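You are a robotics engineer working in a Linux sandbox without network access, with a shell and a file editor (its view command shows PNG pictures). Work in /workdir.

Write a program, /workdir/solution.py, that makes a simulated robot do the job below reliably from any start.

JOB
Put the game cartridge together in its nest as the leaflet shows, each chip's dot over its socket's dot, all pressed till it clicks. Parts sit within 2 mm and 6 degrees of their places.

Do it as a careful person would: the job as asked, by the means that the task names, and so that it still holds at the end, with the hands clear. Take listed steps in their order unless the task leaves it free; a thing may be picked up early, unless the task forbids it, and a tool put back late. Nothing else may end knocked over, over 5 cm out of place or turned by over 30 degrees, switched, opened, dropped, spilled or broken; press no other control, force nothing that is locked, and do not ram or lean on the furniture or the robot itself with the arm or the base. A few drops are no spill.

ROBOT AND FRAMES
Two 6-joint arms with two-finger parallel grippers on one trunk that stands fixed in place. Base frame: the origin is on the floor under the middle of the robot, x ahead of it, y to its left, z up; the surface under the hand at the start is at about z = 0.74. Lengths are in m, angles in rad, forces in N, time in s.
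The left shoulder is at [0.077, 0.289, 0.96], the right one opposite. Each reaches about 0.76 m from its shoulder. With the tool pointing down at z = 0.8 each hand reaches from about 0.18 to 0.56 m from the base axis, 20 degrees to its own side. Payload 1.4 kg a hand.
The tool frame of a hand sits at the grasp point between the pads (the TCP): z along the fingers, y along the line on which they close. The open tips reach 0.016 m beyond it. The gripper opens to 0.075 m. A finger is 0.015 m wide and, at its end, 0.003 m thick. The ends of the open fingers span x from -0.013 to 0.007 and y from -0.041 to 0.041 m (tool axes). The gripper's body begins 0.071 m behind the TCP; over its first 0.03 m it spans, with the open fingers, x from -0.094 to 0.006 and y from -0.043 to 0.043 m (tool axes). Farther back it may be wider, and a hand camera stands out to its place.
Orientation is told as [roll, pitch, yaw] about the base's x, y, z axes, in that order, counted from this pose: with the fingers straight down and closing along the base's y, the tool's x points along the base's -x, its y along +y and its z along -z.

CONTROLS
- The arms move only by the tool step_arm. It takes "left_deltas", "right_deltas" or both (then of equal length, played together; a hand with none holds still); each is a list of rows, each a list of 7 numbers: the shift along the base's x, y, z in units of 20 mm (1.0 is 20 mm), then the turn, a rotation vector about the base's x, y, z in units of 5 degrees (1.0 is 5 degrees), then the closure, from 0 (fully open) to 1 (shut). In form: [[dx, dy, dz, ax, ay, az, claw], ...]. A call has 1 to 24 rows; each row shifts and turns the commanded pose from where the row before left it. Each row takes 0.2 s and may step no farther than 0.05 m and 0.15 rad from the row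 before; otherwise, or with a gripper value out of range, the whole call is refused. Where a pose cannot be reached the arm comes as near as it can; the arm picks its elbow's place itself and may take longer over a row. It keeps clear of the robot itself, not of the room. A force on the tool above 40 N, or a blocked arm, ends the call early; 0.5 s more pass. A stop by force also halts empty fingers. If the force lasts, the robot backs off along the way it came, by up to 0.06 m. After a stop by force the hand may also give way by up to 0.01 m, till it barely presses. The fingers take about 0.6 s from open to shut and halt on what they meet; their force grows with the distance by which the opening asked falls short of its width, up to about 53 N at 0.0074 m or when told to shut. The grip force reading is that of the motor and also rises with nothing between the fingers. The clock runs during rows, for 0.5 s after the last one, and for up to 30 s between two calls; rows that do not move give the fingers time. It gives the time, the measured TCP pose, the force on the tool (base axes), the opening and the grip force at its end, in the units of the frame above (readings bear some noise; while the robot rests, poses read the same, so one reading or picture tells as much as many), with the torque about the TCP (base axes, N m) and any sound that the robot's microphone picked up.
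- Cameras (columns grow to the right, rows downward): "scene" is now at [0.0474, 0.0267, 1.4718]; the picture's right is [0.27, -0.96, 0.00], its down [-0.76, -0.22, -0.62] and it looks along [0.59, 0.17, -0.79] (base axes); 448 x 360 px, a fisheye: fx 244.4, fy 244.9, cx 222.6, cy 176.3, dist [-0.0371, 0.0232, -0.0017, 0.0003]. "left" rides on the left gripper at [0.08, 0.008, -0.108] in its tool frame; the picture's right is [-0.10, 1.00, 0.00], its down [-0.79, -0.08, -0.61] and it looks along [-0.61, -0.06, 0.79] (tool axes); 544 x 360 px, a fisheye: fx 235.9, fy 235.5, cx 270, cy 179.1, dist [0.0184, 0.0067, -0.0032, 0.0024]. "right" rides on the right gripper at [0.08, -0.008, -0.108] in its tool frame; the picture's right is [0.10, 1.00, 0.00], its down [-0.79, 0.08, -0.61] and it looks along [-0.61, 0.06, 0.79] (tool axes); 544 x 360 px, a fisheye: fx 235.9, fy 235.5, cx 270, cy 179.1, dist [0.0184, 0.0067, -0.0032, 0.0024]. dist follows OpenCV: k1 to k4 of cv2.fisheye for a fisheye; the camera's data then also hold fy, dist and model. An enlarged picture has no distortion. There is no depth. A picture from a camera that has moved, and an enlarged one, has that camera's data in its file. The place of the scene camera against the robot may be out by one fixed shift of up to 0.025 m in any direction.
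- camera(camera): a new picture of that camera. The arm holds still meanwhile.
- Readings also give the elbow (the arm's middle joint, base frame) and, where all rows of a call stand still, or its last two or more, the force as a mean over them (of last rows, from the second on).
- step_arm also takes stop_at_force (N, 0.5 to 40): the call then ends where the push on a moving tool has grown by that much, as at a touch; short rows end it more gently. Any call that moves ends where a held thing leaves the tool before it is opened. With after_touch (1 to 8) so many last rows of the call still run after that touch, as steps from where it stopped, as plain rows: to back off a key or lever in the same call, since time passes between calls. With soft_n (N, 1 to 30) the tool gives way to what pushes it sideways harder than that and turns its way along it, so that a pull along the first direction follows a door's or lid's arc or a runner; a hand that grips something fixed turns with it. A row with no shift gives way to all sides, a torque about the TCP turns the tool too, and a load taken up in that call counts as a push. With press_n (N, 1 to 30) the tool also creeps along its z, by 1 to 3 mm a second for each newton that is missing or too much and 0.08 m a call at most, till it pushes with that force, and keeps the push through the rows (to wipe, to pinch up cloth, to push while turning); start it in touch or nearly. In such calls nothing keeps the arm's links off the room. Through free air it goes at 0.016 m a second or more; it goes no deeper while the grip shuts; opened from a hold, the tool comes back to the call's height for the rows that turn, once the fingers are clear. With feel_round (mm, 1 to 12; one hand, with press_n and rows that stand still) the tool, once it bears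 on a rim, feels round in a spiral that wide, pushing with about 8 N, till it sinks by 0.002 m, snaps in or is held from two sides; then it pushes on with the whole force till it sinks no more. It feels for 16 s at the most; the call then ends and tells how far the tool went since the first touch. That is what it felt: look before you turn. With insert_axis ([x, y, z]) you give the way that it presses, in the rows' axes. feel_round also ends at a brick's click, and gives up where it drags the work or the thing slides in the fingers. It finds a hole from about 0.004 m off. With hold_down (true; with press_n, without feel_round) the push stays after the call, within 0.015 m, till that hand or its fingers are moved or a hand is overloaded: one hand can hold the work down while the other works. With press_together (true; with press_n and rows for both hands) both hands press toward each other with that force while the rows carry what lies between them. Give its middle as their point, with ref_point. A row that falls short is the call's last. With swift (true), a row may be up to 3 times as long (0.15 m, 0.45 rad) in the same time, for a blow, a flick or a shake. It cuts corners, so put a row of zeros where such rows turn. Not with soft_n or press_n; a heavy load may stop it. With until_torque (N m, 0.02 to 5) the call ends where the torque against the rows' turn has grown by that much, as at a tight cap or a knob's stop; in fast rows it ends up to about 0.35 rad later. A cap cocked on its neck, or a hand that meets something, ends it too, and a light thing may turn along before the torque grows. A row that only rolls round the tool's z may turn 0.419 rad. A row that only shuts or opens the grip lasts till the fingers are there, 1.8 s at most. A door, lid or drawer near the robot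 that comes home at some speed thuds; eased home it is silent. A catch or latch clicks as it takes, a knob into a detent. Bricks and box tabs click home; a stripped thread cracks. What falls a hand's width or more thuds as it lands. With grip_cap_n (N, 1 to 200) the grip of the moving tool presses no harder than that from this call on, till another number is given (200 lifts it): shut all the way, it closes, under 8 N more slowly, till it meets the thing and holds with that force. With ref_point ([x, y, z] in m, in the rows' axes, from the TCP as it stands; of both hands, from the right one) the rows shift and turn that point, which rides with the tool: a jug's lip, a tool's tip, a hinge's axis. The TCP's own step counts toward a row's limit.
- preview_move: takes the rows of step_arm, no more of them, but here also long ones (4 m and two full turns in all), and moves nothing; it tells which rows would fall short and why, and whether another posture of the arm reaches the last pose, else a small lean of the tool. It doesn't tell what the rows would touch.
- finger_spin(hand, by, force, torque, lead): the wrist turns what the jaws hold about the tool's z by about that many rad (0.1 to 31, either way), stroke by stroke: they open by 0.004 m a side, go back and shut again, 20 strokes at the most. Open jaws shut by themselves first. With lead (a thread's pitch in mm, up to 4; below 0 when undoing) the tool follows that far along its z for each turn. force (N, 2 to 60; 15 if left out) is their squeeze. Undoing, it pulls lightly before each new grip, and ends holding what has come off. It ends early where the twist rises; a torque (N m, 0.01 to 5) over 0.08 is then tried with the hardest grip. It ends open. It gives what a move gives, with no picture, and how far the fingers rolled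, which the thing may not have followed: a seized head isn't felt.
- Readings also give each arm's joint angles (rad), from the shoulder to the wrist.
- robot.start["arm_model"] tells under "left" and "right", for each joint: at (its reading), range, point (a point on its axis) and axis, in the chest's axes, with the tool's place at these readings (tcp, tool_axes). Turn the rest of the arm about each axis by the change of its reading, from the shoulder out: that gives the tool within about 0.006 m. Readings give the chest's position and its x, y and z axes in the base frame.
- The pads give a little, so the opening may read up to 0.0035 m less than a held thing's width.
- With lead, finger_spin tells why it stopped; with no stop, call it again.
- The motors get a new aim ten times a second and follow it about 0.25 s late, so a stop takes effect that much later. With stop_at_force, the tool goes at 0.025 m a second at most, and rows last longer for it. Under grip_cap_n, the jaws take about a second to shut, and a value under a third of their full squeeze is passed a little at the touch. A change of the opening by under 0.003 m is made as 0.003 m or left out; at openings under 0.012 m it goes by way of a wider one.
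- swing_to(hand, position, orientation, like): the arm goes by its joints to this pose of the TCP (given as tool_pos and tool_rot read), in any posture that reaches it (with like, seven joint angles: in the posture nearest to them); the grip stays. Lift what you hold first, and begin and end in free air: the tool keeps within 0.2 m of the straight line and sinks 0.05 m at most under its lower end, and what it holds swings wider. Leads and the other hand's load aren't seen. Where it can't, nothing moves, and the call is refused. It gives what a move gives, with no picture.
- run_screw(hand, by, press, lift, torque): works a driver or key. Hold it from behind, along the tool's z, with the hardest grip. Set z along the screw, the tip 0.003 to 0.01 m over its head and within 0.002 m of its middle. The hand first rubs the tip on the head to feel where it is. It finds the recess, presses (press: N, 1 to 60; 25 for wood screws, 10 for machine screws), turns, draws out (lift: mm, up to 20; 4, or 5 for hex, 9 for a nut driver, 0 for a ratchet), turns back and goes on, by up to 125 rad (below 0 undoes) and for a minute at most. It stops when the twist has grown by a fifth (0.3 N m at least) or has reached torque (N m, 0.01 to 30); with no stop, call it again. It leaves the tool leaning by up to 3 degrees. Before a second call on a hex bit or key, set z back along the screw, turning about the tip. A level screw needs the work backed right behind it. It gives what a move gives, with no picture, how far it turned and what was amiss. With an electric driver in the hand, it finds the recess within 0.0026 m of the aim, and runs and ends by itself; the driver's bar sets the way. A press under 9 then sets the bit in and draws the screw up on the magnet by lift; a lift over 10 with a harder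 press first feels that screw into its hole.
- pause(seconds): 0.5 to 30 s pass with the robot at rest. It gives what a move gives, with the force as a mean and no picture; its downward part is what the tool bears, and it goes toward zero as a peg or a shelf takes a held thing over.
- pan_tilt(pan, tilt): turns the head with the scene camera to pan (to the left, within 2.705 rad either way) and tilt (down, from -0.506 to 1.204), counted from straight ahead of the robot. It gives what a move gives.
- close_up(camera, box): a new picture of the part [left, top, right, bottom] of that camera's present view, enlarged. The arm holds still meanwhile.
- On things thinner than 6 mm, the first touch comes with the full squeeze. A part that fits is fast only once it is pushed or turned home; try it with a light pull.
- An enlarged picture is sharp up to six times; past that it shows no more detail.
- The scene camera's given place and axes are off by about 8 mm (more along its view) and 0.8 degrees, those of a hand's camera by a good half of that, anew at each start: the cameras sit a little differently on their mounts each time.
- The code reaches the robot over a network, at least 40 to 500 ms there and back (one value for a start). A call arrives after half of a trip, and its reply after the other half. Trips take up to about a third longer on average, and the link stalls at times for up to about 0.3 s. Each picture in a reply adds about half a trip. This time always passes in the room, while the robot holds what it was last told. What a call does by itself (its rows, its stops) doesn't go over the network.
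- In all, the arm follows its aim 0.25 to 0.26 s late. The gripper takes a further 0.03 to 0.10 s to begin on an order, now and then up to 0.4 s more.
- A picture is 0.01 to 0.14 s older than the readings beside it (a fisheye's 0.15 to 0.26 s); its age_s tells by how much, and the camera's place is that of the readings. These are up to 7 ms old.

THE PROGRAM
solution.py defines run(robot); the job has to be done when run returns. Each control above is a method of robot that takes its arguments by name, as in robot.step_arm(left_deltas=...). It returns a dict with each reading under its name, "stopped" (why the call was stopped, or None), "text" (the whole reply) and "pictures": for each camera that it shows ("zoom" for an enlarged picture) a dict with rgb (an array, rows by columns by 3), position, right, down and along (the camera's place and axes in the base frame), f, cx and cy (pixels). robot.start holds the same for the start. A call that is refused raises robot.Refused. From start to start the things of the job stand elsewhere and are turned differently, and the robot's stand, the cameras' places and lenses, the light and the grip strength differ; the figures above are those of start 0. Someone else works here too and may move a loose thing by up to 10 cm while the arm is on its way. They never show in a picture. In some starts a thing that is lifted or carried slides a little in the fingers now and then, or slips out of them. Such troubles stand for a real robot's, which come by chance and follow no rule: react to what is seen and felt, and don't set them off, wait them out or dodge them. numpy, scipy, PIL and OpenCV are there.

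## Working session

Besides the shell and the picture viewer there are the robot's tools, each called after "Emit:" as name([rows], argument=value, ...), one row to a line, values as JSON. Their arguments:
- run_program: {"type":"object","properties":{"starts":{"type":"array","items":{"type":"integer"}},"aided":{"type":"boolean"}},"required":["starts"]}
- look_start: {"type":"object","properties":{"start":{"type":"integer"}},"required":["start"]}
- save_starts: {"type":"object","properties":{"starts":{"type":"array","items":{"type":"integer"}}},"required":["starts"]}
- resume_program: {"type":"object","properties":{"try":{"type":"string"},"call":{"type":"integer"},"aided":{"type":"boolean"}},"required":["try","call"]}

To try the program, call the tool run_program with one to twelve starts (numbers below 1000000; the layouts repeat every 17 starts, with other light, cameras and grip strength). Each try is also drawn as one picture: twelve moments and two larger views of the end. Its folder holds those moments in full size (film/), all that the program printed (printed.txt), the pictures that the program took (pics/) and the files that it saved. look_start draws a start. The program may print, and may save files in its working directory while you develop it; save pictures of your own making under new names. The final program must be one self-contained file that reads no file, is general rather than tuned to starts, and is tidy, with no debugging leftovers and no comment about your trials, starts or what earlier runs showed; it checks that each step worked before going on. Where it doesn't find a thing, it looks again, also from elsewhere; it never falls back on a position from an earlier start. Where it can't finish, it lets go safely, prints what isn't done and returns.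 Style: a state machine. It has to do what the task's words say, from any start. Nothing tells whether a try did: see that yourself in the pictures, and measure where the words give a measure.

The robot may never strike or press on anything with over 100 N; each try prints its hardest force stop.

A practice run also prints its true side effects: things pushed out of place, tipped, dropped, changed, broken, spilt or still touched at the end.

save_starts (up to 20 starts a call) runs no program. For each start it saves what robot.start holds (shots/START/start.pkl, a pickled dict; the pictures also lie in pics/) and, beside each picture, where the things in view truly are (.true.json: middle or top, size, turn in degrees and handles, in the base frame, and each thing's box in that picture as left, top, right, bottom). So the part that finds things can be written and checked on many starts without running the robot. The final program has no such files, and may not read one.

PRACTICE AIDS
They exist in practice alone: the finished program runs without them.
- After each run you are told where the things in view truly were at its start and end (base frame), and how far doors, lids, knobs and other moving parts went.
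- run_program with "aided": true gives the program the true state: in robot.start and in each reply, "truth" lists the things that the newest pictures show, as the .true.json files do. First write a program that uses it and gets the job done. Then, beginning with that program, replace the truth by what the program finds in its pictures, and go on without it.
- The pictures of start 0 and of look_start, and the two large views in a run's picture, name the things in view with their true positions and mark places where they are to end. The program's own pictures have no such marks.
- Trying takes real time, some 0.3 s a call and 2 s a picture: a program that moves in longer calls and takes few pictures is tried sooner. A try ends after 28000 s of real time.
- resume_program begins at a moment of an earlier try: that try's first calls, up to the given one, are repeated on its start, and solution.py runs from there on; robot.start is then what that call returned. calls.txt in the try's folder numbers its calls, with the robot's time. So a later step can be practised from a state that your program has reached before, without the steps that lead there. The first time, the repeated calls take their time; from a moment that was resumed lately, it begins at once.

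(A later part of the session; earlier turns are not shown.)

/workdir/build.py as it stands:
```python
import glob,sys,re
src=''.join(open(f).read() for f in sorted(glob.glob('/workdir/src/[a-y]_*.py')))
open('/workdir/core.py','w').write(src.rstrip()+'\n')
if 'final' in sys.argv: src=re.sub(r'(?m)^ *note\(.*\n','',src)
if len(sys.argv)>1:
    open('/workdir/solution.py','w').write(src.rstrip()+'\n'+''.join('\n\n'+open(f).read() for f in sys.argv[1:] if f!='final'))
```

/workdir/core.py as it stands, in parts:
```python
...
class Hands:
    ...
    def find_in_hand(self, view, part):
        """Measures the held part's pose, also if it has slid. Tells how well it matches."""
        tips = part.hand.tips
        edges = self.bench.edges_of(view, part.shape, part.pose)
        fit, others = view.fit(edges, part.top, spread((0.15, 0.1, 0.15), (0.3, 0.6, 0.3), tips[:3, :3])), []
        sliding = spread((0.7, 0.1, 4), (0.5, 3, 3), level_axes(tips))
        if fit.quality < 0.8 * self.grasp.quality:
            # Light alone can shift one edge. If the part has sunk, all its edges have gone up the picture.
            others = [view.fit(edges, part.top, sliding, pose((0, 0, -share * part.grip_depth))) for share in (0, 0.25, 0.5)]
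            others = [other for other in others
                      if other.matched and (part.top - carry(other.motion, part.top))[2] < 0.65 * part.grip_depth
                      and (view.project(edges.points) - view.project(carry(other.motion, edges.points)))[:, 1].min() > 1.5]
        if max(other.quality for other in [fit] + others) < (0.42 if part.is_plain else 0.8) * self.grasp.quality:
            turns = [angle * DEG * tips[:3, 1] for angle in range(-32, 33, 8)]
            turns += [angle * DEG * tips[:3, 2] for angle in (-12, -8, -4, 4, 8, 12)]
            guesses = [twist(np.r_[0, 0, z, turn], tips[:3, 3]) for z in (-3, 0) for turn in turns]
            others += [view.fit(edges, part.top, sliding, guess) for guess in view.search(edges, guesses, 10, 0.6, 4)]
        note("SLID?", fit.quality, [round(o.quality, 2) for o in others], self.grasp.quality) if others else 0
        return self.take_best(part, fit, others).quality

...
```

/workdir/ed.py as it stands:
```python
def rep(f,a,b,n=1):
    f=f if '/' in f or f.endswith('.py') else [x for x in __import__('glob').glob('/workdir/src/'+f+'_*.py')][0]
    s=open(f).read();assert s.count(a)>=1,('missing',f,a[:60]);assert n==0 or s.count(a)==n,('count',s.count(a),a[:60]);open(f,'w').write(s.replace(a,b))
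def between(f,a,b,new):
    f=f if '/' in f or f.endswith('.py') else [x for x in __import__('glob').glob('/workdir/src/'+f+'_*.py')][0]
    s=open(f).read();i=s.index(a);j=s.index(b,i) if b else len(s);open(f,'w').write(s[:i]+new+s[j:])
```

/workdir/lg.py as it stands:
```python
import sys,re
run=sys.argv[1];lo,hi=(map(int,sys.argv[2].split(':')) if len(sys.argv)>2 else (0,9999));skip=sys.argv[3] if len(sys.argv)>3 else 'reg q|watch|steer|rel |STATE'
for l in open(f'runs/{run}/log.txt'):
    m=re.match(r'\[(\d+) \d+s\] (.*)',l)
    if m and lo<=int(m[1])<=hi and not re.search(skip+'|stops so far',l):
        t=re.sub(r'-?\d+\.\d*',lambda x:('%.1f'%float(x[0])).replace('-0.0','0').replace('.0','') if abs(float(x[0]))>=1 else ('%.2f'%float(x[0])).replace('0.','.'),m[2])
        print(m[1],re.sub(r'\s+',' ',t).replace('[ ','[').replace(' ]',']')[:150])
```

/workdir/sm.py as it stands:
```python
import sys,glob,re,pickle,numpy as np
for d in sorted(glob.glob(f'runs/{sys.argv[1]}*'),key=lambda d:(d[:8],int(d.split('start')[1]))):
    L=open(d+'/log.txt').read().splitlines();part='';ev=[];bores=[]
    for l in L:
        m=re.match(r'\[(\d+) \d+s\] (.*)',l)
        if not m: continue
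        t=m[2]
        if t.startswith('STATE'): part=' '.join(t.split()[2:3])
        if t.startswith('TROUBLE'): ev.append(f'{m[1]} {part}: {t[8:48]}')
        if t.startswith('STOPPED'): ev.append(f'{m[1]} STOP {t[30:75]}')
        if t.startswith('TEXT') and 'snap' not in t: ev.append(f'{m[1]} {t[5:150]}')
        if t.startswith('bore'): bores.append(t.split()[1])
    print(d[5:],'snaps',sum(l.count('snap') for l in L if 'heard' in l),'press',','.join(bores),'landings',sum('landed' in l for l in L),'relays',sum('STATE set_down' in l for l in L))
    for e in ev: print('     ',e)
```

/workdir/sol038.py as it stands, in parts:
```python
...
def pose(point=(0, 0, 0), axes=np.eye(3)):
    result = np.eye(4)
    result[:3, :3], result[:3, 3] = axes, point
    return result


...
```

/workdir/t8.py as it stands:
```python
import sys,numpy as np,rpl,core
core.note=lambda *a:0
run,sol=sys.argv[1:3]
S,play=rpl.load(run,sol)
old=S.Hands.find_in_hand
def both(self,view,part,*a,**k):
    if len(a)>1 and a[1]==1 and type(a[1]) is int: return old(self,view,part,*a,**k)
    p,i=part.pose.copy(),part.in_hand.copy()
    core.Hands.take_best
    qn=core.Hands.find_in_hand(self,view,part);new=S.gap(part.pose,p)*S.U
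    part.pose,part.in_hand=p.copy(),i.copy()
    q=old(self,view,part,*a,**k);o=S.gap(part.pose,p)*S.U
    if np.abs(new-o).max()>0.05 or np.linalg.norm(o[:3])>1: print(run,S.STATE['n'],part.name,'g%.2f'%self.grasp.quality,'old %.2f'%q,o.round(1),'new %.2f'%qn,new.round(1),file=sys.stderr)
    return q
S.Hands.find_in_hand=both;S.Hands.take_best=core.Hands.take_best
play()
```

```bash
cd /workdir && python3 lg.py 041_start47 0:40 | cut -c1-150; grep "reg q" runs/041_start47/log.txt | cut -c1-100; python3 - <<'E'
from ed import *
rep('g','''pose((0, 0, -share * part.grip_depth))) for share in (0, 0.25, 0.5)]''','''pose((0, 0, -z))) for z in np.arange(0, part.grip_depth, 0.75)]''')
E
python3 build.py; (python3 t8.py 038_start49 sol038.py;python3 t8.py 038_start43 sol038.py ) 2>&1 | cut -c1-170 > /tmp/a.txt & cd /workdir; (python3 t8.py 038_start41 sol038.py; python3 t8.py 038_start48 sol038.py) 2>&1 | cut -c1-170 > /tmp/b.txt; wait; cat /tmp/a.txt /tmp/b.txt
```

```text
13 landed [-.19 -.02 2.4 -.05 .23 -.10] .43 3.9
15 let go 10.1 10
17 back 191 17 [.59 .19 -.33]
17 rest .98 [-.47 .20 1.6 -.04 .05 .21] False
17 through 1456 .14
21 rest .99 [-.29 -.56 1.5 -.07 .08 .19] False
21 through 1510 .11
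31 TEXT heard: snap
31 bore 22 [1.1, 1.1, 21.7]
34 back 319 45 [.59 .19 -.33]
34 rest .94 [-.22 -.35 .48 .00 .41 .23] True
[4 547s]   reg q 0.84 441 [-0.39  4.13  3.27  0.5   0.05  0.24] sd [3.2 3.1 3.2]
[5 547s]   reg q 0.73 460 [-0.33  0.24 -0.24 -0.02  0.1   0.06] sd [0.8 0.8 0.9]
[7 550s]   reg q 0.76 350 [ 0.82  0.2   1.8   0.08 -0.18 -0.11] sd [0.9 0.9 0.9]
[9 552s]   reg q 0.69 309 [ 0.34 -0.85  0.04 -0.01 -0.05 -0.04] sd [0.9 0.9 0.9]
[11 553s]   reg q 0.7 322 [ 0.1  -1.12 -1.03 -0.06  0.11 -0.15] sd [0.8 0.9 0.9]
[13 555s]   reg q 0.77 261 [ 0.79 -0.22  0.93  0.06 -0.14 -0.04] sd [0.9 0.9 0.9]
[17 560s]   reg q 0.78 315 [-1.17  0.52 -1.79 -0.03  0.24  0.04] sd [0.9 0.9 0.9]
[20 568s]   reg q 0.93 534 [ 0.81  0.19  2.15 -0.29 -0.46 -0.13] sd [6.3 7.  7.4]
[21 568s]   reg q 0.87 386 [ 0.04  0.01 -0.1   0.05  0.01 -0.09] sd [0.8 0.9 0.9]
[23 571s]   reg q 0.78 402 [-0.45  2.04  0.44 -0.07 -0.1   0.39] sd [0.9 0.9 1. ]
[25 573s]   reg q 0.82 398 [-0.31  0.42 -0.14  0.05  0.06  0.09] sd [0.8 0.9 0.9]
[27 575s]   reg q 0.76 387 [-0.17 -0.96 -0.64 -0.07  0.15 -0.11] sd [0.8 0.9 0.9]
[34 584s]   reg q 0.82 404 [ 0.39 -0.29 -1.35 -0.02  0.02 -0.07] sd [1.5 1.7 1.8]
038_start49 350 tin shield g1.00 old 0.97 [-0.  -0.  -1.8  0.5  0.  -0.2] new 0.97 [-0.  -0.  -1.8  0.5  0.  -0.2]
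038_start43 318 coin cell g0.56 old 0.55 [ 0.1  0.1 -3.9 -1.9  0.3 -0.2] new 0.43 [0.  0.  0.  0.1 0.1 0. ]
038_start41 252 coin cell g0.77 old 0.69 [-0.1 -0.  -3.8 -0.   1.4  0. ] new 0.55 [ 0.   0.1  0.   0.  -0.1 -0. ]
038_start41 343 front shell g0.99 old 0.99 [ 0.   0.2 -5.6  1.3 -0.1  0.3] new 0.99 [ 0.   0.2 -5.6  1.3 -0.1  0.3]
038_start48 637 front shell g0.94 old 0.99 [-0.   0.5 -5.   3.3 -0.3  0.1] new 0.99 [-0.   0.5 -5.   3.3 -0.3  0.1]
```

```bash
cd /workdir && python3 build.py dev.py && cp solution.py sol042.py && rm -rf src042 && cp -r src src042
```

```text
(no output)
```

Emit:
run_program(starts=[51,52,53,54,57,58,59,60,61,62,64,65])

```text
start 51: the program ran to its end; ended at 422 s after 390 calls; force stops 0; side effects: none; picture: runs/042_start51/film.png
truly, at the start (base frame, m): cartridge board middle [0.395, 0.15, 0.763], turned 90.0 degrees; game chip middle [0.41, -0.115, 0.762], turned -90.0 degrees; save chip middle [0.34, -0.115, 0.762], turned 90.0 degrees; lock chip middle [0.27, -0.115, 0.762], turned 0.0 degrees; coin cell middle [0.375, -0.18, 0.759], turned -90.0 degrees; tin shield middle [0.305, -0.18, 0.759], turned -90.0 degrees; cartridge front shell middle [0.231, 0.008, 0.754], turned 46.0 degrees; cartridge back shell middle [0.36, 0.01, 0.76], turned -90.0 degrees; teal job tray middle [0.325, 0.01, 0.767], turned -90.0 degrees; leaflet middle [0.58, 0.01, 0.873], turned -90.0 degrees
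truly, at the end (base frame, m): cartridge board middle [0.36, 0.01, 0.763], turned -90.0 degrees; game chip middle [0.373, 0.018, 0.766], turned -90.0 degrees; save chip middle [0.346, 0.023, 0.766], turned -90.0 degrees; lock chip middle [0.347, -0.001, 0.766], turned -90.0 degrees; coin cell middle [0.373, -0.018, 0.764], turned -105.0 degrees; tin shield middle [0.346, -0.02, 0.764], turned 91.0 degrees; cartridge front shell middle [0.359, 0.01, 0.768], turned -90.0 degrees; white parts box inner wall middle [0.272, -0.7, 0.741], turned to 0.0 degrees (shut 90.0, open 0.0); white parts box wall top middle [0.272, -0.725, 0.741], turned to -0.0 degrees (shut 90.0, open 0.0); white parts box front wall middle [0.272, -0.751, 0.741], turned to -0.0 degrees (shut 90.0, open 0.0); white parts box right front ear middle [0.163, -0.748, 0.741], turned to -0.0 degrees (shut 90.0, open 0.0); white parts box left front ear middle [0.381, -0.748, 0.741], turned to -0.0 degrees (shut 90.0, open 0.0); teal job tray middle [0.325, 0.01, 0.767], turned -90.0 degrees
truly, parts that move: white parts box inner wall turns from 90 (shut) to 0 (open) degrees: 0 at the start, 0 to 0 on the way, 0 at the end; white parts box wall top turns from 90 (shut) to 0 (open) degrees: -0 at the start, -0 to -0 on the way, -0 at the end; white parts box front wall turns from 90 (shut) to 0 (open) degrees: -0 at the start, -0 to -0 on the way, -0 at the end; white parts box right front ear turns from 90 (shut) to 0 (open) degrees: -0 at the start, -0 to -0 on the way, -0 at the end; white parts box left front ear turns from 90 (shut) to 0 (open) degrees: -0 at the start, -0 to -0 on the way, -0 at the end
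The cartridge is together.

start 52: the program ran to its end; ended at 561 s after 361 calls; force stops 0; side effects: none; picture: runs/042_start52/film.png
truly, at the start (base frame, m): cartridge board middle [0.395, 0.25, 0.763], turned 90.0 degrees; game chip middle [0.41, -0.015, 0.762], turned -90.0 degrees; save chip middle [0.34, -0.015, 0.762], turned 90.0 degrees; lock chip middle [0.27, -0.015, 0.762], turned 0.0 degrees; coin cell middle [0.375, -0.08, 0.759], turned -90.0 degrees; tin shield middle [0.305, -0.08, 0.759], turned -90.0 degrees; cartridge front shell middle [0.254, 0.125, 0.754], turned -32.0 degrees; cartridge back shell middle [0.36, 0.11, 0.76], turned -90.0 degrees; teal job tray middle [0.325, 0.11, 0.767], turned -90.0 degrees; white parts box inner wall middle [0.272, -0.6, 0.741], turned to 0.0 degrees (shut 90.0, open 0.0); white parts box wall top middle [0.272, -0.625, 0.741], turned to -0.0 degrees (shut 90.0, open 0.0); white parts box front wall middle [0.272, -0.651, 0.741], turned to -0.0 degrees (shut 90.0, open 0.0); white parts box left front ear middle [0.381, -0.649, 0.741], turned to -0.0 degrees (shut 90.0, open 0.0); leaflet middle [0.58, 0.11, 0.873], turned -90.0 degrees; white parts box right front ear middle [0.163, -0.649, 0.741], turned to -0.0 degrees (shut 90.0, open 0.0); white parts box middle [0.272, -0.75, 0.741], turned -180.0 degrees
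truly, at the end (base frame, m): cartridge board middle [0.359, 0.111, 0.763], turned -90.0 degrees; game chip middle [0.373, 0.119, 0.766], turned -90.0 degrees; save chip middle [0.346, 0.124, 0.766], turned -90.0 degrees; lock chip middle [0.346, 0.099, 0.766], turned -88.0 degrees; coin cell middle [0.372, 0.083, 0.764], turned 133.0 degrees; tin shield middle [0.345, 0.08, 0.764], turned -90.0 degrees; cartridge front shell middle [0.359, 0.11, 0.768], turned -90.0 degrees; white parts box inner wall middle [0.272, -0.6, 0.741], turned to 0.0 degrees (shut 90.0, open 0.0); white parts box wall top middle [0.272, -0.625, 0.741], turned to -0.0 degrees (shut 90.0, open 0.0); white parts box front wall middle [0.272, -0.651, 0.741], turned to -0.0 degrees (shut 90.0, open 0.0); white parts box right front ear middle [0.163, -0.649, 0.741], turned to -0.0 degrees (shut 90.0, open 0.0); white parts box left front ear middle [0.381, -0.649, 0.741], turned to -0.0 degrees (shut 90.0, open 0.0); teal job tray middle [0.325, 0.11, 0.767], turned -90.0 degrees; cartridge back shell middle [0.359, 0.11, 0.76], turned -90.0 degrees; white parts box middle [0.272, -0.75, 0.741], turned -180.0 degrees; white parts box right side middle [0.163, -0.75, 0.741], turned to 0.0 degrees (shut 90.0, open 0.0)
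truly, parts that move: white parts box inner wall turns from 90 (shut) to 0 (open) degrees: 0 at the start, 0 to 0 on the way, 0 at the end; white parts box wall top turns from 90 (shut) to 0 (open) degrees: -0 at the start, -0 to -0 on the way, -0 at the end; white parts box front wall turns from 90 (shut) to 0 (open) degrees: -0 at the start, -0 to -0 on the way, -0 at the end; white parts box left front ear turns from 90 (shut) to 0 (open) degrees: -0 at the start, -0 to -0 on the way, -0 at the end; white parts box right front ear turns from 90 (shut) to 0 (open) degrees: -0 at the start, -0 to -0 on the way, -0 at the end; white parts box left side turns from 90 (shut) to 0 (open) degrees: 0 at the start, 0 to 0 on the way, 0 at the end; white parts box right side turns from 90 (shut) to 0 (open) degrees: 0 at the start, 0 to 0 on the way, 0 at the end
The cartridge is together.

start 53: the program ran to its end; ended at 634 s after 533 calls; force stops 0; side effects: none; picture: runs/042_start53/film.png
truly, at the start (base frame, m): cartridge board middle [0.495, 0.15, 0.763], turned 90.0 degrees; game chip middle [0.51, -0.115, 0.762], turned -90.0 degrees; save chip middle [0.44, -0.115, 0.762], turned 90.0 degrees; lock chip middle [0.37, -0.115, 0.762], turned 0.0 degrees; coin cell middle [0.475, -0.18, 0.759], turned -90.0 degrees; tin shield middle [0.405, -0.18, 0.759], turned -90.0 degrees; cartridge front shell middle [0.315, 0.128, 0.754], turned 26.0 degrees; teal job tray middle [0.425, 0.01, 0.767], turned -90.0 degrees; cartridge back shell middle [0.46, 0.01, 0.76], turned -90.0 degrees; leaflet middle [0.68, 0.01, 0.873], turned -90.0 degrees
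truly, at the end (base frame, m): cartridge board middle [0.46, 0.01, 0.763], turned -90.0 degrees; game chip middle [0.473, 0.018, 0.766], turned -89.0 degrees; save chip middle [0.446, 0.023, 0.766], turned -89.0 degrees; lock chip middle [0.447, -0.002, 0.766], turned -90.0 degrees; coin cell middle [0.473, -0.018, 0.764], turned -16.0 degrees; tin shield middle [0.446, -0.021, 0.764], turned 90.0 degrees; cartridge front shell middle [0.46, 0.01, 0.768], turned -90.0 degrees; white parts box inner wall middle [0.372, -0.7, 0.741], turned to 0.0 degrees (shut 90.0, open 0.0); white parts box wall top middle [0.372, -0.725, 0.741], turned to -0.0 degrees (shut 90.0, open 0.0); white parts box right front ear middle [0.263, -0.749, 0.741], turned to -0.0 degrees (shut 90.0, open 0.0); white parts box front wall middle [0.372, -0.751, 0.741], turned to -0.0 degrees (shut 90.0, open 0.0)
truly, parts that move: white parts box inner wall turns from 90 (shut) to 0 (open) degrees: 0 at the start, 0 to 0 on the way, 0 at the end; white parts box wall top turns from 90 (shut) to 0 (open) degrees: -0 at the start, -0 to -0 on the way, -0 at the end; white parts box front wall turns from 90 (shut) to 0 (open) degrees: -0 at the start, -0 to -0 on the way, -0 at the end; white parts box right front ear turns from 90 (shut) to 0 (open) degrees: -0 at the start, -0 to -0 on the way, -0 at the end
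The cartridge is together.

start 54: the program ran to its end; ended at 472 s after 421 calls; force stops 0; side effects: none; picture: runs/042_start54/film.png
truly, at the start (base frame, m): cartridge board middle [0.495, 0.1, 0.763], turned 90.0 degrees; game chip middle [0.51, -0.165, 0.762], turned -90.0 degrees; save chip middle [0.44, -0.165, 0.762], turned 90.0 degrees; lock chip middle [0.37, -0.165, 0.762], turned 0.0 degrees; coin cell middle [0.475, -0.23, 0.759], turned -90.0 degrees; tin shield middle [0.405, -0.23, 0.759], turned -90.0 degrees; cartridge front shell middle [0.338, -0.052, 0.754], turned 149.0 degrees; teal job tray middle [0.425, -0.04, 0.767], turned -90.0 degrees; cartridge back shell middle [0.46, -0.04, 0.76], turned -90.0 degrees; leaflet middle [0.68, -0.04, 0.873], turned -90.0 degrees
truly, at the end (base frame, m): cartridge board middle [0.46, -0.04, 0.763], turned -90.0 degrees; save chip middle [0.446, -0.028, 0.766], turned -89.0 degrees; lock chip middle [0.447, -0.052, 0.766], turned -90.0 degrees; coin cell middle [0.473, -0.068, 0.764], turned -25.0 degrees; tin shield middle [0.446, -0.071, 0.764], turned -90.0 degrees; cartridge front shell middle [0.459, -0.04, 0.768], turned -90.0 degrees; white parts box inner wall middle [0.372, -0.75, 0.741], turned to 0.0 degrees (shut 90.0, open 0.0); white parts box wall top middle [0.372, -0.775, 0.741], turned to -0.0 degrees (shut 90.0, open 0.0); teal job tray middle [0.425, -0.04, 0.767], turned -90.0 degrees; white parts box right front ear middle [0.263, -0.799, 0.741], turned to -0.0 degrees (shut 90.0, open 0.0)
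truly, parts that move: white parts box inner wall turns from 90 (shut) to 0 (open) degrees: 0 at the start, 0 to 0 on the way, 0 at the end; white parts box wall top turns from 90 (shut) to 0 (open) degrees: -0 at the start, -0 to -0 on the way, -0 at the end; white parts box right front ear turns from 90 (shut) to 0 (open) degrees: -0 at the start, -0 to -0 on the way, -0 at the end
The cartridge is together.

start 57: the program ran to its end; ended at 539 s after 420 calls; force stops 0; side effects: none; picture: runs/042_start57/film.png
truly, at the start (base frame, m): cartridge board middle [0.445, 0.2, 0.763], turned 90.0 degrees; game chip middle [0.46, -0.065, 0.762], turned -90.0 degrees; save chip middle [0.39, -0.065, 0.762], turned 90.0 degrees; lock chip middle [0.32, -0.065, 0.762], turned 0.0 degrees; coin cell middle [0.425, -0.13, 0.759], turned -90.0 degrees; tin shield middle [0.355, -0.13, 0.759], turned -90.0 degrees; cartridge front shell middle [0.42, 0.293, 0.753], turned 178.0 degrees; teal job tray middle [0.375, 0.06, 0.767], turned -90.0 degrees; cartridge back shell middle [0.41, 0.06, 0.76], turned -90.0 degrees; white parts box inner wall middle [0.322, -0.65, 0.741], turned to 0.0 degrees (shut 90.0, open 0.0); white parts box wall top middle [0.322, -0.675, 0.741], turned to -0.0 degrees (shut 90.0, open 0.0); white parts box front wall middle [0.322, -0.701, 0.741], turned to -0.0 degrees (shut 90.0, open 0.0); white parts box right front ear middle [0.213, -0.698, 0.741], turned to -0.0 degrees (shut 90.0, open 0.0); white parts box left front ear middle [0.431, -0.698, 0.741], turned to -0.0 degrees (shut 90.0, open 0.0); leaflet middle [0.63, 0.06, 0.873], turned -90.0 degrees; white parts box middle [0.322, -0.8, 0.741],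 turned -180.0 degrees
truly, at the end (base frame, m): cartridge board middle [0.41, 0.06, 0.763], turned -90.0 degrees; game chip middle [0.423, 0.068, 0.766], turned -89.0 degrees; save chip middle [0.396, 0.073, 0.766], turned -90.0 degrees; lock chip middle [0.397, 0.048, 0.766], turned -91.0 degrees; coin cell middle [0.423, 0.032, 0.764], turned -44.0 degrees; tin shield middle [0.396, 0.029, 0.764], turned -89.0 degrees; cartridge front shell middle [0.41, 0.06, 0.768], turned -90.0 degrees; white parts box inner wall middle [0.322, -0.65, 0.741], turned to 0.0 degrees (shut 90.0, open 0.0); white parts box wall top middle [0.322, -0.675, 0.741], turned to -0.0 degrees (shut 90.0, open 0.0); white parts box front wall middle [0.322, -0.701, 0.741], turned to -0.0 degrees (shut 90.0, open 0.0); white parts box right front ear middle [0.213, -0.698, 0.741], turned to -0.0 degrees (shut 90.0, open 0.0); white parts box left front ear middle [0.431, -0.698, 0.741], turned to -0.0 degrees (shut 90.0, open 0.0); teal job tray middle [0.375, 0.06, 0.767], turned -90.0 degrees; cartridge back shell middle [0.41, 0.06, 0.76], turned -90.0 degrees
truly, parts that move: white parts box inner wall turns from 90 (shut) to 0 (open) degrees: 0 at the start, 0 to 0 on the way, 0 at the end; white parts box wall top turns from 90 (shut) to 0 (open) degrees: -0 at the start, -0 to -0 on the way, -0 at the end; white parts box front wall turns from 90 (shut) to 0 (open) degrees: -0 at the start, -0 to -0 on the way, -0 at the end; white parts box right front ear turns from 90 (shut) to 0 (open) degrees: -0 at the start, -0 to -0 on the way, -0 at the end; white parts box left front ear turns from 90 (shut) to 0 (open) degrees: -0 at the start, -0 to -0 on the way, -0 at the end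; white parts box right side turns from 90 (shut) to 0 (open) degrees: 0 at the start, 0 to 0 on the way, 0 at the end
The cartridge is together.

start 58: the program ran to its end; ended at 622 s after 441 calls; force stops 0; side effects: none; picture: runs/042_start58/film.png
truly, at the start (base frame, m): cartridge board middle [0.395, 0.2, 0.763], turned 90.0 degrees; game chip middle [0.41, -0.065, 0.762], turned -90.0 degrees; save chip middle [0.34, -0.065, 0.762], turned 90.0 degrees; lock chip middle [0.27, -0.065, 0.762], turned 0.0 degrees; coin cell middle [0.375, -0.13, 0.759], turned -90.0 degrees; tin shield middle [0.305, -0.13, 0.759], turned -90.0 degrees; cartridge front shell middle [0.251, 0.067, 0.754], turned -6.0 degrees; cartridge back shell middle [0.36, 0.06, 0.76], turned -90.0 degrees; teal job tray middle [0.325, 0.06, 0.767], turned -90.0 degrees; leaflet middle [0.58, 0.06, 0.873], turned -90.0 degrees
truly, at the end (base frame, m): cartridge board middle [0.36, 0.06, 0.763], turned -90.0 degrees; game chip middle [0.373, 0.068, 0.766], turned -89.0 degrees; save chip middle [0.346, 0.073, 0.766], turned -90.0 degrees; lock chip middle [0.347, 0.048, 0.766], turned -91.0 degrees; coin cell middle [0.373, 0.032, 0.764], turned -109.0 degrees; tin shield middle [0.346, 0.029, 0.764], turned -92.0 degrees; cartridge front shell middle [0.359, 0.06, 0.768], turned -90.0 degrees; white parts box inner wall middle [0.272, -0.65, 0.741], turned to 0.0 degrees (shut 90.0, open 0.0); white parts box wall top middle [0.272, -0.675, 0.741], turned to -0.0 degrees (shut 90.0, open 0.0); white parts box front wall middle [0.272, -0.701, 0.741], turned to -0.0 degrees (shut 90.0, open 0.0); white parts box left front ear middle [0.381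, -0.699, 0.741], turned to -0.0 degrees (shut 90.0, open 0.0); white parts box right front ear middle [0.163, -0.699, 0.741], turned to -0.0 degrees (shut 90.0, open 0.0); teal job tray middle [0.325, 0.06, 0.767], turned -90.0 degrees; cartridge back shell middle [0.359, 0.06, 0.76], turned -90.0 degrees
truly, parts that move: white parts box inner wall turns from 90 (shut) to 0 (open) degrees: 0 at the start, 0 to 0 on the way, 0 at the end; white parts box wall top turns from 90 (shut) to 0 (open) degrees: -0 at the start, -0 to -0 on the way, -0 at the end; white parts box front wall turns from 90 (shut) to 0 (open) degrees: -0 at the start, -0 to -0 on the way, -0 at the end; white parts box right front ear turns from 90 (shut) to 0 (open) degrees: -0 at the start, -0 to -0 on the way, -0 at the end; white parts box left front ear turns from 90 (shut) to 0 (open) degrees: -0 at the start, -0 to -0 on the way, -0 at the end
The cartridge is together.

start 59: the program ran to its end; ended at 524 s after 484 calls; force stops 0; side effects: none; picture: runs/042_start59/film.png
truly, at the start (base frame, m): cartridge board middle [0.495, 0.25, 0.763], turned 90.0 degrees; game chip middle [0.51, -0.015, 0.762], turned -90.0 degrees; save chip middle [0.44, -0.015, 0.762], turned 90.0 degrees; lock chip middle [0.37, -0.015, 0.762], turned 0.0 degrees; coin cell middle [0.475, -0.08, 0.759], turned -90.0 degrees; tin shield middle [0.405, -0.08, 0.759], turned -90.0 degrees; cartridge front shell middle [0.394, 0.279, 0.754], turned -153.0 degrees; teal job tray middle [0.425, 0.11, 0.767], turned -90.0 degrees; white parts box inner wall middle [0.372, -0.6, 0.741], turned to 0.0 degrees (shut 90.0, open 0.0); cartridge back shell middle [0.46, 0.11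, 0.76], turned -90.0 degrees; white parts box wall top middle [0.372, -0.625, 0.741], turned to -0.0 degrees (shut 90.0, open 0.0); white parts box right front ear middle [0.263, -0.648, 0.741], turned to -0.0 degrees (shut 90.0, open 0.0); white parts box front wall middle [0.372, -0.651, 0.741], turned to -0.0 degrees (shut 90.0, open 0.0); white parts box left front ear middle [0.481, -0.648, 0.741], turned to -0.0 degrees (shut 90.0, open 0.0); leaflet middle [0.68, 0.11, 0.873], turned -90.0 degrees; white parts box right side middle [0.263, -0.75, 0.741], turned to 0.0 degrees (shut 90.0, open 0.0)
truly, at the end (base frame, m): cartridge board middle [0.46, 0.11, 0.763], turned -90.0 degrees; game chip middle [0.474, 0.118, 0.766], turned -90.0 degrees; save chip middle [0.447, 0.123, 0.766], turned -90.0 degrees; lock chip middle [0.447, 0.099, 0.766], turned -90.0 degrees; coin cell middle [0.473, 0.082, 0.764], turned -136.0 degrees; tin shield middle [0.446, 0.08, 0.764], turned -91.0 degrees; cartridge front shell middle [0.46, 0.11, 0.768], turned -90.0 degrees; white parts box inner wall middle [0.372, -0.6, 0.741], turned to 0.0 degrees (shut 90.0, open 0.0); white parts box wall top middle [0.372, -0.625, 0.741], turned to -0.0 degrees (shut 90.0, open 0.0); white parts box right front ear middle [0.263, -0.648, 0.741], turned to -0.0 degrees (shut 90.0, open 0.0); white parts box front wall middle [0.372, -0.651, 0.741], turned to -0.0 degrees (shut 90.0, open 0.0); teal job tray middle [0.425, 0.11, 0.767], turned -90.0 degrees; white parts box left front ear middle [0.481, -0.648, 0.741], turned to -0.0 degrees (shut 90.0, open 0.0); cartridge back shell middle [0.46, 0.11, 0.76], turned -90.0 degrees; white parts box right side middle [0.263, -0.75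, 0.741], turned to 0.0 degrees (shut 90.0, open 0.0); white parts box middle [0.372, -0.75, 0.741], turned -180.0 degrees
truly, parts that move: white parts box inner wall turns from 90 (shut) to 0 (open) degrees: 0 at the start, 0 to 0 on the way, 0 at the end; white parts box wall top turns from 90 (shut) to 0 (open) degrees: -0 at the start, -0 to -0 on the way, -0 at the end; white parts box right front ear turns from 90 (shut) to 0 (open) degrees: -0 at the start, -0 to -0 on the way, -0 at the end; white parts box front wall turns from 90 (shut) to 0 (open) degrees: -0 at the start, -0 to -0 on the way, -0 at the end; white parts box left front ear turns from 90 (shut) to 0 (open) degrees: -0 at the start, -0 to -0 on the way, -0 at the end; white parts box right side turns from 90 (shut) to 0 (open) degrees: 0 at the start, 0 to 0 on the way, 0 at the end
The cartridge is together.

start 60: the program ran to its end; ended at 499 s after 436 calls; force stops 0; side effects: none; picture: runs/042_start60/film.png
truly, at the start (base frame, m): cartridge board middle [0.495, 0.2, 0.763], turned 90.0 degrees; game chip middle [0.51, -0.065, 0.762], turned -90.0 degrees; save chip middle [0.44, -0.065, 0.762], turned 90.0 degrees; lock chip middle [0.37, -0.065, 0.762], turned 0.0 degrees; coin cell middle [0.475, -0.13, 0.759], turned -90.0 degrees; tin shield middle [0.405, -0.13, 0.759], turned -90.0 degrees; cartridge front shell middle [0.309, 0.164, 0.754], turned 148.0 degrees; teal job tray middle [0.425, 0.06, 0.767], turned -90.0 degrees; cartridge back shell middle [0.46, 0.06, 0.76], turned -90.0 degrees; leaflet middle [0.68, 0.06, 0.873], turned -90.0 degrees
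truly, at the end (base frame, m): cartridge board middle [0.46, 0.06, 0.763], turned -90.0 degrees; save chip middle [0.446, 0.073, 0.766], turned -90.0 degrees; lock chip middle [0.447, 0.049, 0.766], turned -89.0 degrees; coin cell middle [0.473, 0.032, 0.764], turned -15.0 degrees; tin shield middle [0.446, 0.03, 0.764], turned -88.0 degrees; cartridge front shell middle [0.46, 0.06, 0.768], turned -90.0 degrees; white parts box inner wall middle [0.372, -0.65, 0.741], turned to 0.0 degrees (shut 90.0, open 0.0); white parts box wall top middle [0.372, -0.675, 0.741], turned to -0.0 degrees (shut 90.0, open 0.0); white parts box right front ear middle [0.263, -0.699, 0.741], turned to -0.0 degrees (shut 90.0, open 0.0); white parts box front wall middle [0.372, -0.701, 0.741], turned to -0.0 degrees (shut 90.0, open 0.0); white parts box left front ear middle [0.481, -0.699, 0.741], turned to -0.0 degrees (shut 90.0, open 0.0); teal job tray middle [0.425, 0.06, 0.767], turned -90.0 degrees; cartridge back shell middle [0.46, 0.06, 0.76], turned -90.0 degrees
truly, parts that move: white parts box inner wall turns from 90 (shut) to 0 (open) degrees: 0 at the start, 0 to 0 on the way, 0 at the end; white parts box wall top turns from 90 (shut) to 0 (open) degrees: -0 at the start, -0 to -0 on the way, -0 at the end; white parts box right front ear turns from 90 (shut) to 0 (open) degrees: -0 at the start, -0 to -0 on the way, -0 at the end; white parts box front wall turns from 90 (shut) to 0 (open) degrees: -0 at the start, -0 to -0 on the way, -0 at the end; white parts box left front ear turns from 90 (shut) to 0 (open) degrees: -0 at the start, -0 to -0 on the way, -0 at the end; white parts box right side turns from 90 (shut) to 0 (open) degrees: 0 at the start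, 0 to 0 on the way, 0 at the end
The cartridge is together.

start 61: the program ran to its end; ended at 488 s after 335 calls; force stops 0; side effects: none; picture: runs/042_start61/film.png
truly, at the start (base frame, m): cartridge board middle [0.445, 0.25, 0.763], turned 90.0 degrees; game chip middle [0.46, -0.015, 0.762], turned -90.0 degrees; save chip middle [0.39, -0.015, 0.762], turned 90.0 degrees; lock chip middle [0.32, -0.015, 0.762], turned 0.0 degrees; coin cell middle [0.425, -0.08, 0.759], turned -90.0 degrees; tin shield middle [0.355, -0.08, 0.759], turned -90.0 degrees; cartridge front shell middle [0.309, 0.304, 0.754], turned -36.0 degrees; cartridge back shell middle [0.41, 0.11, 0.76], turned -90.0 degrees; teal job tray middle [0.375, 0.11, 0.767], turned -90.0 degrees; white parts box inner wall middle [0.322, -0.6, 0.741], turned to 0.0 degrees (shut 90.0, open 0.0); white parts box wall top middle [0.322, -0.625, 0.741], turned to -0.0 degrees (shut 90.0, open 0.0); white parts box front wall middle [0.322, -0.651, 0.741], turned to -0.0 degrees (shut 90.0, open 0.0); white parts box right front ear middle [0.213, -0.649, 0.741], turned to -0.0 degrees (shut 90.0, open 0.0); white parts box left front ear middle [0.431, -0.649, 0.741], turned to -0.0 degrees (shut 90.0, open 0.0); leaflet middle [0.63, 0.11, 0.873], turned -90.0 degrees; white parts box middle [0.322, -0.75, 0.741], turned -180.0 degrees
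truly, at the end (base frame, m): cartridge board middle [0.41, 0.111, 0.763], turned -90.0 degrees; game chip middle [0.423, 0.119, 0.766], turned -90.0 degrees; save chip middle [0.396, 0.124, 0.766], turned -91.0 degrees; lock chip middle [0.397, 0.099, 0.766], turned -90.0 degrees; coin cell middle [0.428, -0.071, 0.758], turned -35.0 degrees; tin shield middle [0.355, -0.08, 0.759], turned -90.0 degrees; cartridge front shell middle [0.309, 0.304, 0.754], turned -36.0 degrees; white parts box inner wall middle [0.322, -0.6, 0.741], turned to 0.0 degrees (shut 90.0, open 0.0); white parts box wall top middle [0.322, -0.625, 0.741], turned to -0.0 degrees (shut 90.0, open 0.0); white parts box right front ear middle [0.213, -0.649, 0.741], turned to -0.0 degrees (shut 90.0, open 0.0); white parts box front wall middle [0.322, -0.651, 0.741], turned to -0.0 degrees (shut 90.0, open 0.0); white parts box left front ear middle [0.431, -0.649, 0.741], turned to -0.0 degrees (shut 90.0, open 0.0); teal job tray middle [0.375, 0.11, 0.767], turned -90.0 degrees; cartridge back shell middle [0.409, 0.11, 0.76], turned -90.0 degrees; white parts box right side middle [0.213, -0.75, 0.741], turned to 0.0 degrees (shut 90.0, open 0.0); white parts box middle [0.322, -0.75, 0.741], turned -180.0 degrees
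truly, parts that move: white parts box inner wall turns from 90 (shut) to 0 (open) degrees: 0 at the start, 0 to 0 on the way, 0 at the end; white parts box wall top turns from 90 (shut) to 0 (open) degrees: -0 at the start, -0 to -0 on the way, -0 at the end; white parts box front wall turns from 90 (shut) to 0 (open) degrees: -0 at the start, -0 to -0 on the way, -0 at the end; white parts box right front ear turns from 90 (shut) to 0 (open) degrees: -0 at the start, -0 to -0 on the way, -0 at the end; white parts box left front ear turns from 90 (shut) to 0 (open) degrees: -0 at the start, -0 to -0 on the way, -0 at the end; white parts box right side turns from 90 (shut) to 0 (open) degrees: 0 at the start, 0 to 0 on the way, 0 at the end
Giving up on the coin cell: it is not where it was expected.
Not in place: coin cell, tin shield, front shell.

start 62: the program ran to its end; ended at 572 s after 500 calls; force stops 0; side effects: none; picture: runs/042_start62/film.png
truly, at the start (base frame, m): cartridge board middle [0.495, 0.15, 0.763], turned 90.0 degrees; game chip middle [0.51, -0.115, 0.762], turned -90.0 degrees; save chip middle [0.44, -0.115, 0.762], turned 90.0 degrees; lock chip middle [0.37, -0.115, 0.762], turned 0.0 degrees; coin cell middle [0.475, -0.18, 0.759], turned -90.0 degrees; tin shield middle [0.405, -0.18, 0.759], turned -90.0 degrees; cartridge front shell middle [0.387, 0.0, 0.754], turned -90.0 degrees; teal job tray middle [0.425, 0.01, 0.767], turned -90.0 degrees; cartridge back shell middle [0.46, 0.01, 0.76], turned -90.0 degrees; white parts box inner wall middle [0.372, -0.7, 0.741], turned to 0.0 degrees (shut 90.0, open 0.0); white parts box right front ear middle [0.263, -0.749, 0.741], turned to -0.0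 degrees (shut 90.0, open 0.0); white parts box wall top middle [0.372, -0.725, 0.741], turned to -0.0 degrees (shut 90.0, open 0.0); white parts box front wall middle [0.372, -0.751, 0.741], turned to -0.0 degrees (shut 90.0, open 0.0); leaflet middle [0.68, 0.01, 0.873], turned -90.0 degrees; white parts box left front ear middle [0.481, -0.749, 0.741], turned to -0.0 degrees (shut 90.0, open 0.0); white parts box right side middle [0.263, -0.85, 0.741], turned to 0.0 degrees (shut 90.0, open 0.0)
truly, at the end (base frame, m): cartridge board middle [0.46, 0.01, 0.763], turned -90.0 degrees; game chip middle [0.473, 0.018, 0.766], turned -91.0 degrees; save chip middle [0.446, 0.023, 0.766], turned -91.0 degrees; lock chip middle [0.447, -0.001, 0.766], turned -90.0 degrees; coin cell middle [0.473, -0.018, 0.764], turned -12.0 degrees; tin shield middle [0.446, -0.02, 0.764], turned -89.0 degrees; cartridge front shell middle [0.46, 0.01, 0.768], turned -90.0 degrees; white parts box inner wall middle [0.372, -0.7, 0.741], turned to 0.0 degrees (shut 90.0, open 0.0); white parts box wall top middle [0.372, -0.725, 0.741], turned to -0.0 degrees (shut 90.0, open 0.0); white parts box right front ear middle [0.263, -0.749, 0.741], turned to -0.0 degrees (shut 90.0, open 0.0); white parts box front wall middle [0.372, -0.751, 0.741], turned to -0.0 degrees (shut 90.0, open 0.0); teal job tray middle [0.425, 0.01, 0.767], turned -90.0 degrees
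truly, parts that move: white parts box inner wall turns from 90 (shut) to 0 (open) degrees: 0 at the start, 0 to 0 on the way, 0 at the end; white parts box right front ear turns from 90 (shut) to 0 (open) degrees: -0 at the start, -0 to -0 on the way, -0 at the end; white parts box wall top turns from 90 (shut) to 0 (open) degrees: -0 at the start, -0 to -0 on the way, -0 at the end; white parts box front wall turns from 90 (shut) to 0 (open) degrees: -0 at the start, -0 to -0 on the way, -0 at the end; white parts box left front ear turns from 90 (shut) to 0 (open) degrees: -0 at the start, -0 to -0 on the way, -0 at the end; white parts box right side turns from 90 (shut) to 0 (open) degrees: 0 at the start, 0 to 0 on the way, 0 at the end
The cartridge is together.

start 64: the program ran to its end; ended at 616 s after 458 calls; force stops 0; side effects: none; picture: runs/042_start64/film.png
truly, at the start (base frame, m): cartridge board middle [0.545, 0.05, 0.763], turned 90.0 degrees; game chip middle [0.56, -0.215, 0.762], turned -90.0 degrees; save chip middle [0.49, -0.215, 0.762], turned 90.0 degrees; lock chip middle [0.42, -0.215, 0.762], turned 0.0 degrees; coin cell middle [0.525, -0.28, 0.759], turned -90.0 degrees; tin shield middle [0.455, -0.28, 0.759], turned -90.0 degrees; cartridge front shell middle [0.454, 0.128, 0.754], turned -90.0 degrees; white parts box inner wall middle [0.422, -0.8, 0.741], turned to 0.0 degrees (shut 90.0, open 0.0); white parts box right front ear middle [0.313, -0.849, 0.741], turned to -0.0 degrees (shut 90.0, open 0.0); white parts box wall top middle [0.422, -0.825, 0.741], turned to -0.0 degrees (shut 90.0, open 0.0)
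truly, at the end (base frame, m): cartridge board middle [0.51, -0.09, 0.763], turned -90.0 degrees; game chip middle [0.523, -0.082, 0.766], turned -90.0 degrees; save chip middle [0.496, -0.077, 0.766], turned -90.0 degrees; lock chip middle [0.497, -0.102, 0.766], turned -90.0 degrees; coin cell middle [0.523, -0.118, 0.764], turned 165.0 degrees; tin shield middle [0.496, -0.121, 0.764], turned 91.0 degrees; cartridge front shell middle [0.51, -0.09, 0.768], turned -90.0 degrees; teal job tray middle [0.475, -0.09, 0.767], turned -90.0 degrees; cartridge back shell middle [0.51, -0.09, 0.76], turned -90.0 degrees
truly, parts that move: white parts box inner wall turns from 90 (shut) to 0 (open) degrees: 0 at the start, 0 to 0 on the way, 0 at the end; white parts box right front ear turns from 90 (shut) to 0 (open) degrees: -0 at the start, -0 to -0 on the way, -0 at the end; white parts box wall top turns from 90 (shut) to 0 (open) degrees: -0 at the start, -0 to -0 on the way, -0 at the end
The cartridge is together.

start 65: the program ran to its end; ended at 773 s after 551 calls; force stops 0; side effects: none; picture: runs/042_start65/film.png
truly, at the start (base frame, m): cartridge board middle [0.545, 0.2, 0.763], turned 90.0 degrees; game chip middle [0.56, -0.065, 0.762], turned -90.0 degrees; save chip middle [0.49, -0.065, 0.762], turned 90.0 degrees; lock chip middle [0.42, -0.065, 0.762], turned 0.0 degrees; coin cell middle [0.525, -0.13, 0.759], turned -90.0 degrees; tin shield middle [0.455, -0.13, 0.759], turned -90.0 degrees; cartridge front shell middle [0.352, -0.05, 0.754], turned -73.0 degrees; teal job tray middle [0.475, 0.06, 0.767], turned -90.0 degrees; cartridge back shell middle [0.51, 0.06, 0.76], turned -90.0 degrees;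 white parts box right front ear middle [0.313, -0.698, 0.741], turned to -0.0 degrees (shut 90.0, open 0.0); white parts box inner wall middle [0.422, -0.65, 0.741], turned to 0.0 degrees (shut 90.0, open 0.0); white parts box wall top middle [0.422, -0.675, 0.741], turned to -0.0 degrees (shut 90.0, open 0.0); white parts box front wall middle [0.422, -0.701, 0.741], turned to -0.0 degrees (shut 90.0, open 0.0); white parts box right side middle [0.313, -0.8, 0.741], turned to 0.0 degrees (shut 90.0, open 0.0); white parts box left front ear middle [0.531, -0.698, 0.741], turned to -0.0 degrees (shut 90.0, open 0.0); white parts box middle [0.422, -0.8, 0.741], turned -180.0 degrees
truly, at the end (base frame, m): cartridge board middle [0.51, 0.06, 0.763], turned -90.0 degrees; save chip middle [0.497, 0.073, 0.766], turned -91.0 degrees; lock chip middle [0.497, 0.048, 0.766], turned -91.0 degrees; coin cell middle [0.524, 0.032, 0.764], turned -11.0 degrees; tin shield middle [0.497, 0.029, 0.764], turned -90.0 degrees; cartridge front shell middle [0.51, 0.06, 0.768], turned -90.0 degrees; white parts box inner wall middle [0.422, -0.65, 0.741], turned to 0.0 degrees (shut 90.0, open 0.0); white parts box right front ear middle [0.313, -0.698, 0.741], turned to -0.0 degrees (shut 90.0, open 0.0); white parts box wall top middle [0.422, -0.675, 0.741], turned to -0.0 degrees (shut 90.0, open 0.0); white parts box front wall middle [0.422, -0.701, 0.741], turned to -0.0 degrees (shut 90.0, open 0.0); teal job tray middle [0.475, 0.06, 0.767], turned -90.0 degrees
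truly, parts that move: white parts box right front ear turns from 90 (shut) to 0 (open) degrees: -0 at the start, -0 to -0 on the way, -0 at the end; white parts box inner wall turns from 90 (shut) to 0 (open) degrees: 0 at the start, 0 to 0 on the way, 0 at the end; white parts box wall top turns from 90 (shut) to 0 (open) degrees: -0 at the start, -0 to -0 on the way, -0 at the end; white parts box front wall turns from 90 (shut) to 0 (open) degrees: -0 at the start, -0 to -0 on the way, -0 at the end; white parts box right side turns from 90 (shut) to 0 (open) degrees: 0 at the start, 0 to 0 on the way, 0 at the end; white parts box left front ear turns from 90 (shut) to 0 (open) degrees: -0 at the start, -0 to -0 on the way, -0 at the end
The cartridge is together.
```

```bash
cd /workdir && python3 sm.py 042 | cut -c1-260; grep -n "STATE.*coin" runs/042_start61/log.txt | head -3
```

```text
042_start51 snaps 6 press 22,22,22,22,22,27 landings 9 relays 0
042_start52 snaps 6 press 22,22,22,22,22,27 landings 7 relays 0
      119 save: the fingers did not take it well
042_start53 snaps 6 press 22,22,22,22,22,27 landings 9 relays 0
      157 save: the fingers did not take it well
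      248 lock: the fingers did not take it well
042_start54 snaps 6 press 22,22,16,22,27,27,22,27 landings 9 relays 0
      364 STOP t hand): the held thing left the tool; the co
      364 front: the hand did not rise
      391 front: it slid in the fingers
042_start57 snaps 6 press 22,22,22,22,22,22 landings 6 relays 1
      278 coin: the fingers did not take it well
042_start58 snaps 6 press 22,22,22,22,22,27 landings 6 relays 0
      141 save: the arm did not get there
      399 front: it slid in the fingers
042_start59 snaps 6 press 22,22,22,22,22,22 landings 7 relays 0
      152 save: the fingers do not get round it
      362 STOP  hand): the held thing left the tool; the com
      362 tin: the arm did not get there
      380 tin: the fingers did not take it well
042_start60 snaps 6 press 16,22,16,16,22,27 landings 8 relays 1
      324 coin: it is not in its seat
042_start61 snaps 3 press 27,22,22 landings 4 relays 0
      228 coin: the fingers did not take it well
      246 coin: the fingers did not take it well
      251 coin: it is not where it was expected
      254 coin: it is not where it was expected
      269 coin: it is not where it was expected
      273 coin: it is not where it was expected
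      277 coin: it is not where it was expected
      282 coin: it is not where it was expected
      298 coin: it is not where it was expected
      302 coin: it is not where it was expected
      306 coin: it is not where it was expected
      310 coin: it is not where it was expected
      325 coin: it is not where it was expected
      330 coin: it is not where it was expected
      334 coin: it is not where it was expected
042_start62 snaps 6 press 22,16,22,16,22,27 landings 11 relays 0
      357 coin: it is not in its seat
      413 front: it is not where it was expected
      416 front: it is not where it was expected
      420 front: it is nowhere on the tray
042_start64 snaps 6 press 22,22,22,22,22,22 landings 7 relays 1
      71 board: the fingers did not take it well
      187 save: the fingers did not take it well
      342 coin: it is not in its seat
      423 front: it slid in the fingers
042_start65 snaps 6 press 16,22,16,16,22,27 landings 9 relays 1
      493 front: it is not in its seat
235:[207 285s] STATE locate coin cell
240:[212 297s] STATE plan coin cell
242:[212 297s] STATE pick coin cell
```

```bash
cd /workdir && awk 'NR>=235 && NR<=330' runs/042_start61/log.txt | grep -v "reg q" | cut -c1-150; cat pv.py
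```

```text
[207 285s] STATE locate coin cell
[212 297s] seek 12 1.0 holder
[212 297s] found [  15.24 -190.35    9.     -0.01    0.  ]
[212 297s] STATE plan coin cell
[212 297s] route left 19.6 59.99 -10.0 True [ 12.83 -27.48  14.33] -90.09
[212 297s] STATE pick coin cell
[217 311s] steer [ 2.91 -1.1   0.49 -0.42 -0.43  0.24] 0.28 2.08
[220 314s] steer [-1.87  1.26  0.65 -0.    0.61 -0.13] 0.26 1.54
[223 317s] steer [-0.15  0.55  0.71 -0.24  0.13 -0.11] 0.35 0.43
[225 319s] steer [ 0.53 -0.34 -0.36 -0.22 -0.2   0.17] 0.52 0.79
[226 321s] closed 18.7 [-0.53  0.34  0.36  0.22  0.2  -0.17] [ 0.39 -0.22 -3.88 -0.31 -0.22  0.18]
[227 321s] grasp 0.74 [-0.02  0.31 -3.41 -0.36  0.14  0.  ] [-0.6   0.28 -0.09  0.32 -0.05 -0.07]
[228 323s] TROUBLE the fingers did not take it well
[228 323s] STATE locate coin cell
[233 335s] seek 12 0.96 holder
[233 335s] found [  12.14 -188.51    9.     24.03    0.  ]
[233 335s] STATE plan coin cell
[233 335s] route left 19.6 -35.97 15.0 True [ 12.83 -27.48  14.33] -90.09
[233 335s] STATE pick coin cell
[238 349s] steer [-0.27 -0.04 -2.23  0.16  0.21  0.04] 0.76 0.77
[240 352s] steer [ 1.57 -1.73  1.35 -0.37 -0.33  0.  ] 0.96 3.05
[242 353s] steer [ 1.38 -1.63  1.38 -0.3  -0.29 -0.01] 0.91 3.0
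[244 355s] steer [-0.53  0.21 -0.77  0.01  0.02 -0.02] 1.28 1.47
[245 358s] closed 2.2 [ 0.53 -0.21  0.77 -0.01 -0.02  0.02] [ 4.66  2.31  7.04  0.16 -0.78  0.21]
[246 360s] TROUBLE the fingers did not take it well
[246 360s] STATE locate coin cell
[251 371s] tilted 0.43 0.49 9.46 [  15.23 -187.01    8.66]
[251 371s] seek 12 0.49 [  15.23 -187.01    8.66    5.57    9.46]
[251 371s] found False
[251 371s] tilted 0.43 0.49 9.46 [  15.23 -187.01    8.66]
[251 371s] seek 55 0.49 [  15.23 -187.01    8.66    5.57    9.46]
[251 371s] found False
[251 371s] TROUBLE it is not where it was expected
[251 371s] STATE locate coin cell
[254 376s] tilted 0.25 0.37 22.48 [  16.28 -194.43    8.46]
[254 376s] seek 12 0.37 [  16.28 -194.43    8.46   25.14   22.48]
[254 376s] found False
[254 376s] through 7 0.35
[254 376s] through 7 0.35
[254 376s] through 7 0.35
[254 376s] through 7 0.35
[254 376s] through 7 0.35
[254 376s] tilted 0.3 0.33 1.84 [  54.67 -148.24    9.02]
[254 376s] seek 55 0.33 [  54.67 -148.24    9.02   17.99    1.84]
[254 376s] found False
[254 376s] TROUBLE it is not where it was expected
[254 376s] STATE locate coin cell
[254 376s] STATE search coin cell
[265 382s] STATE locate coin cell
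[269 392s] tilted 0.22 0.29 2.98 [103.87 228.72  -0.2 ]
[269 392s] seek 12 0.29 [103.87 228.72  -0.2    6.05   2.98]
[269 392s] found False
[269 392s] seek 55 0.29 [132.26 214.63  -8.    24.     0.  ]
[269 392s] found False
[269 392s] TROUBLE it is not where it was expected
[269 392s] STATE locate coin cell
[273 398s] tilted 0.22 0.36 11.53 [114.29 216.12  -0.55]
[273 398s] seek 12 0.36 [114.29 216.12  -0.55   5.87  11.53]
[273 398s] found False
[273 398s] seek 55 0.32 [142.43 219.44  -8.    24.     0.  ]
[273 398s] found False
[273 398s] TROUBLE it is not where it was expected
[273 398s] STATE locate coin cell
[273 398s] STATE search coin cell
[273 398s] STATE locate coin cell
[277 402s] tilted 0.32 0.36 3.39 [103.66 230.78  -0.19]
[277 402s] seek 12 0.36 [103.66 230.78  -0.19  24.04   3.39]
[277 402s] found False
"python3 pv.py RUN calls [cols size]: the raw pictures of these calls"
import sys,pickle,glob,cv2,numpy as np
run=sys.argv[1];rec=pickle.load(open(f'runs/{run}/rec.pkl','rb'));want=set(eval('np.r_['+sys.argv[2]+']').tolist())
F=sorted(glob.glob(f'runs/{run}/pics/*_zoom.png'),key=lambda f:int(f.split('/')[-1].split('_')[0]));L=[];N=int(sys.argv[4]) if len(sys.argv)>4 else 500;C=int(sys.argv[3]) if len(sys.argv)>3 else 3
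for i,(m,k,r) in enumerate(rec['log'],1):
    if 'zoom' in r['pictures']:
        f=F.pop(0)
        if i in want:
            im=cv2.resize(cv2.imread(f),(N,N),interpolation=cv2.INTER_AREA);im=(255*(im/255)**0.8).astype(np.uint8);cv2.putText(im,str(i),(4,16),0,.55,(255,255,0),1);L.append(im)
L+=[0*L[0]]*(-len(L)%C);cv2.imwrite('v/a.png',np.vstack([np.hstack(L[i:i+C]) for i in range(0,len(L),C)]))
```

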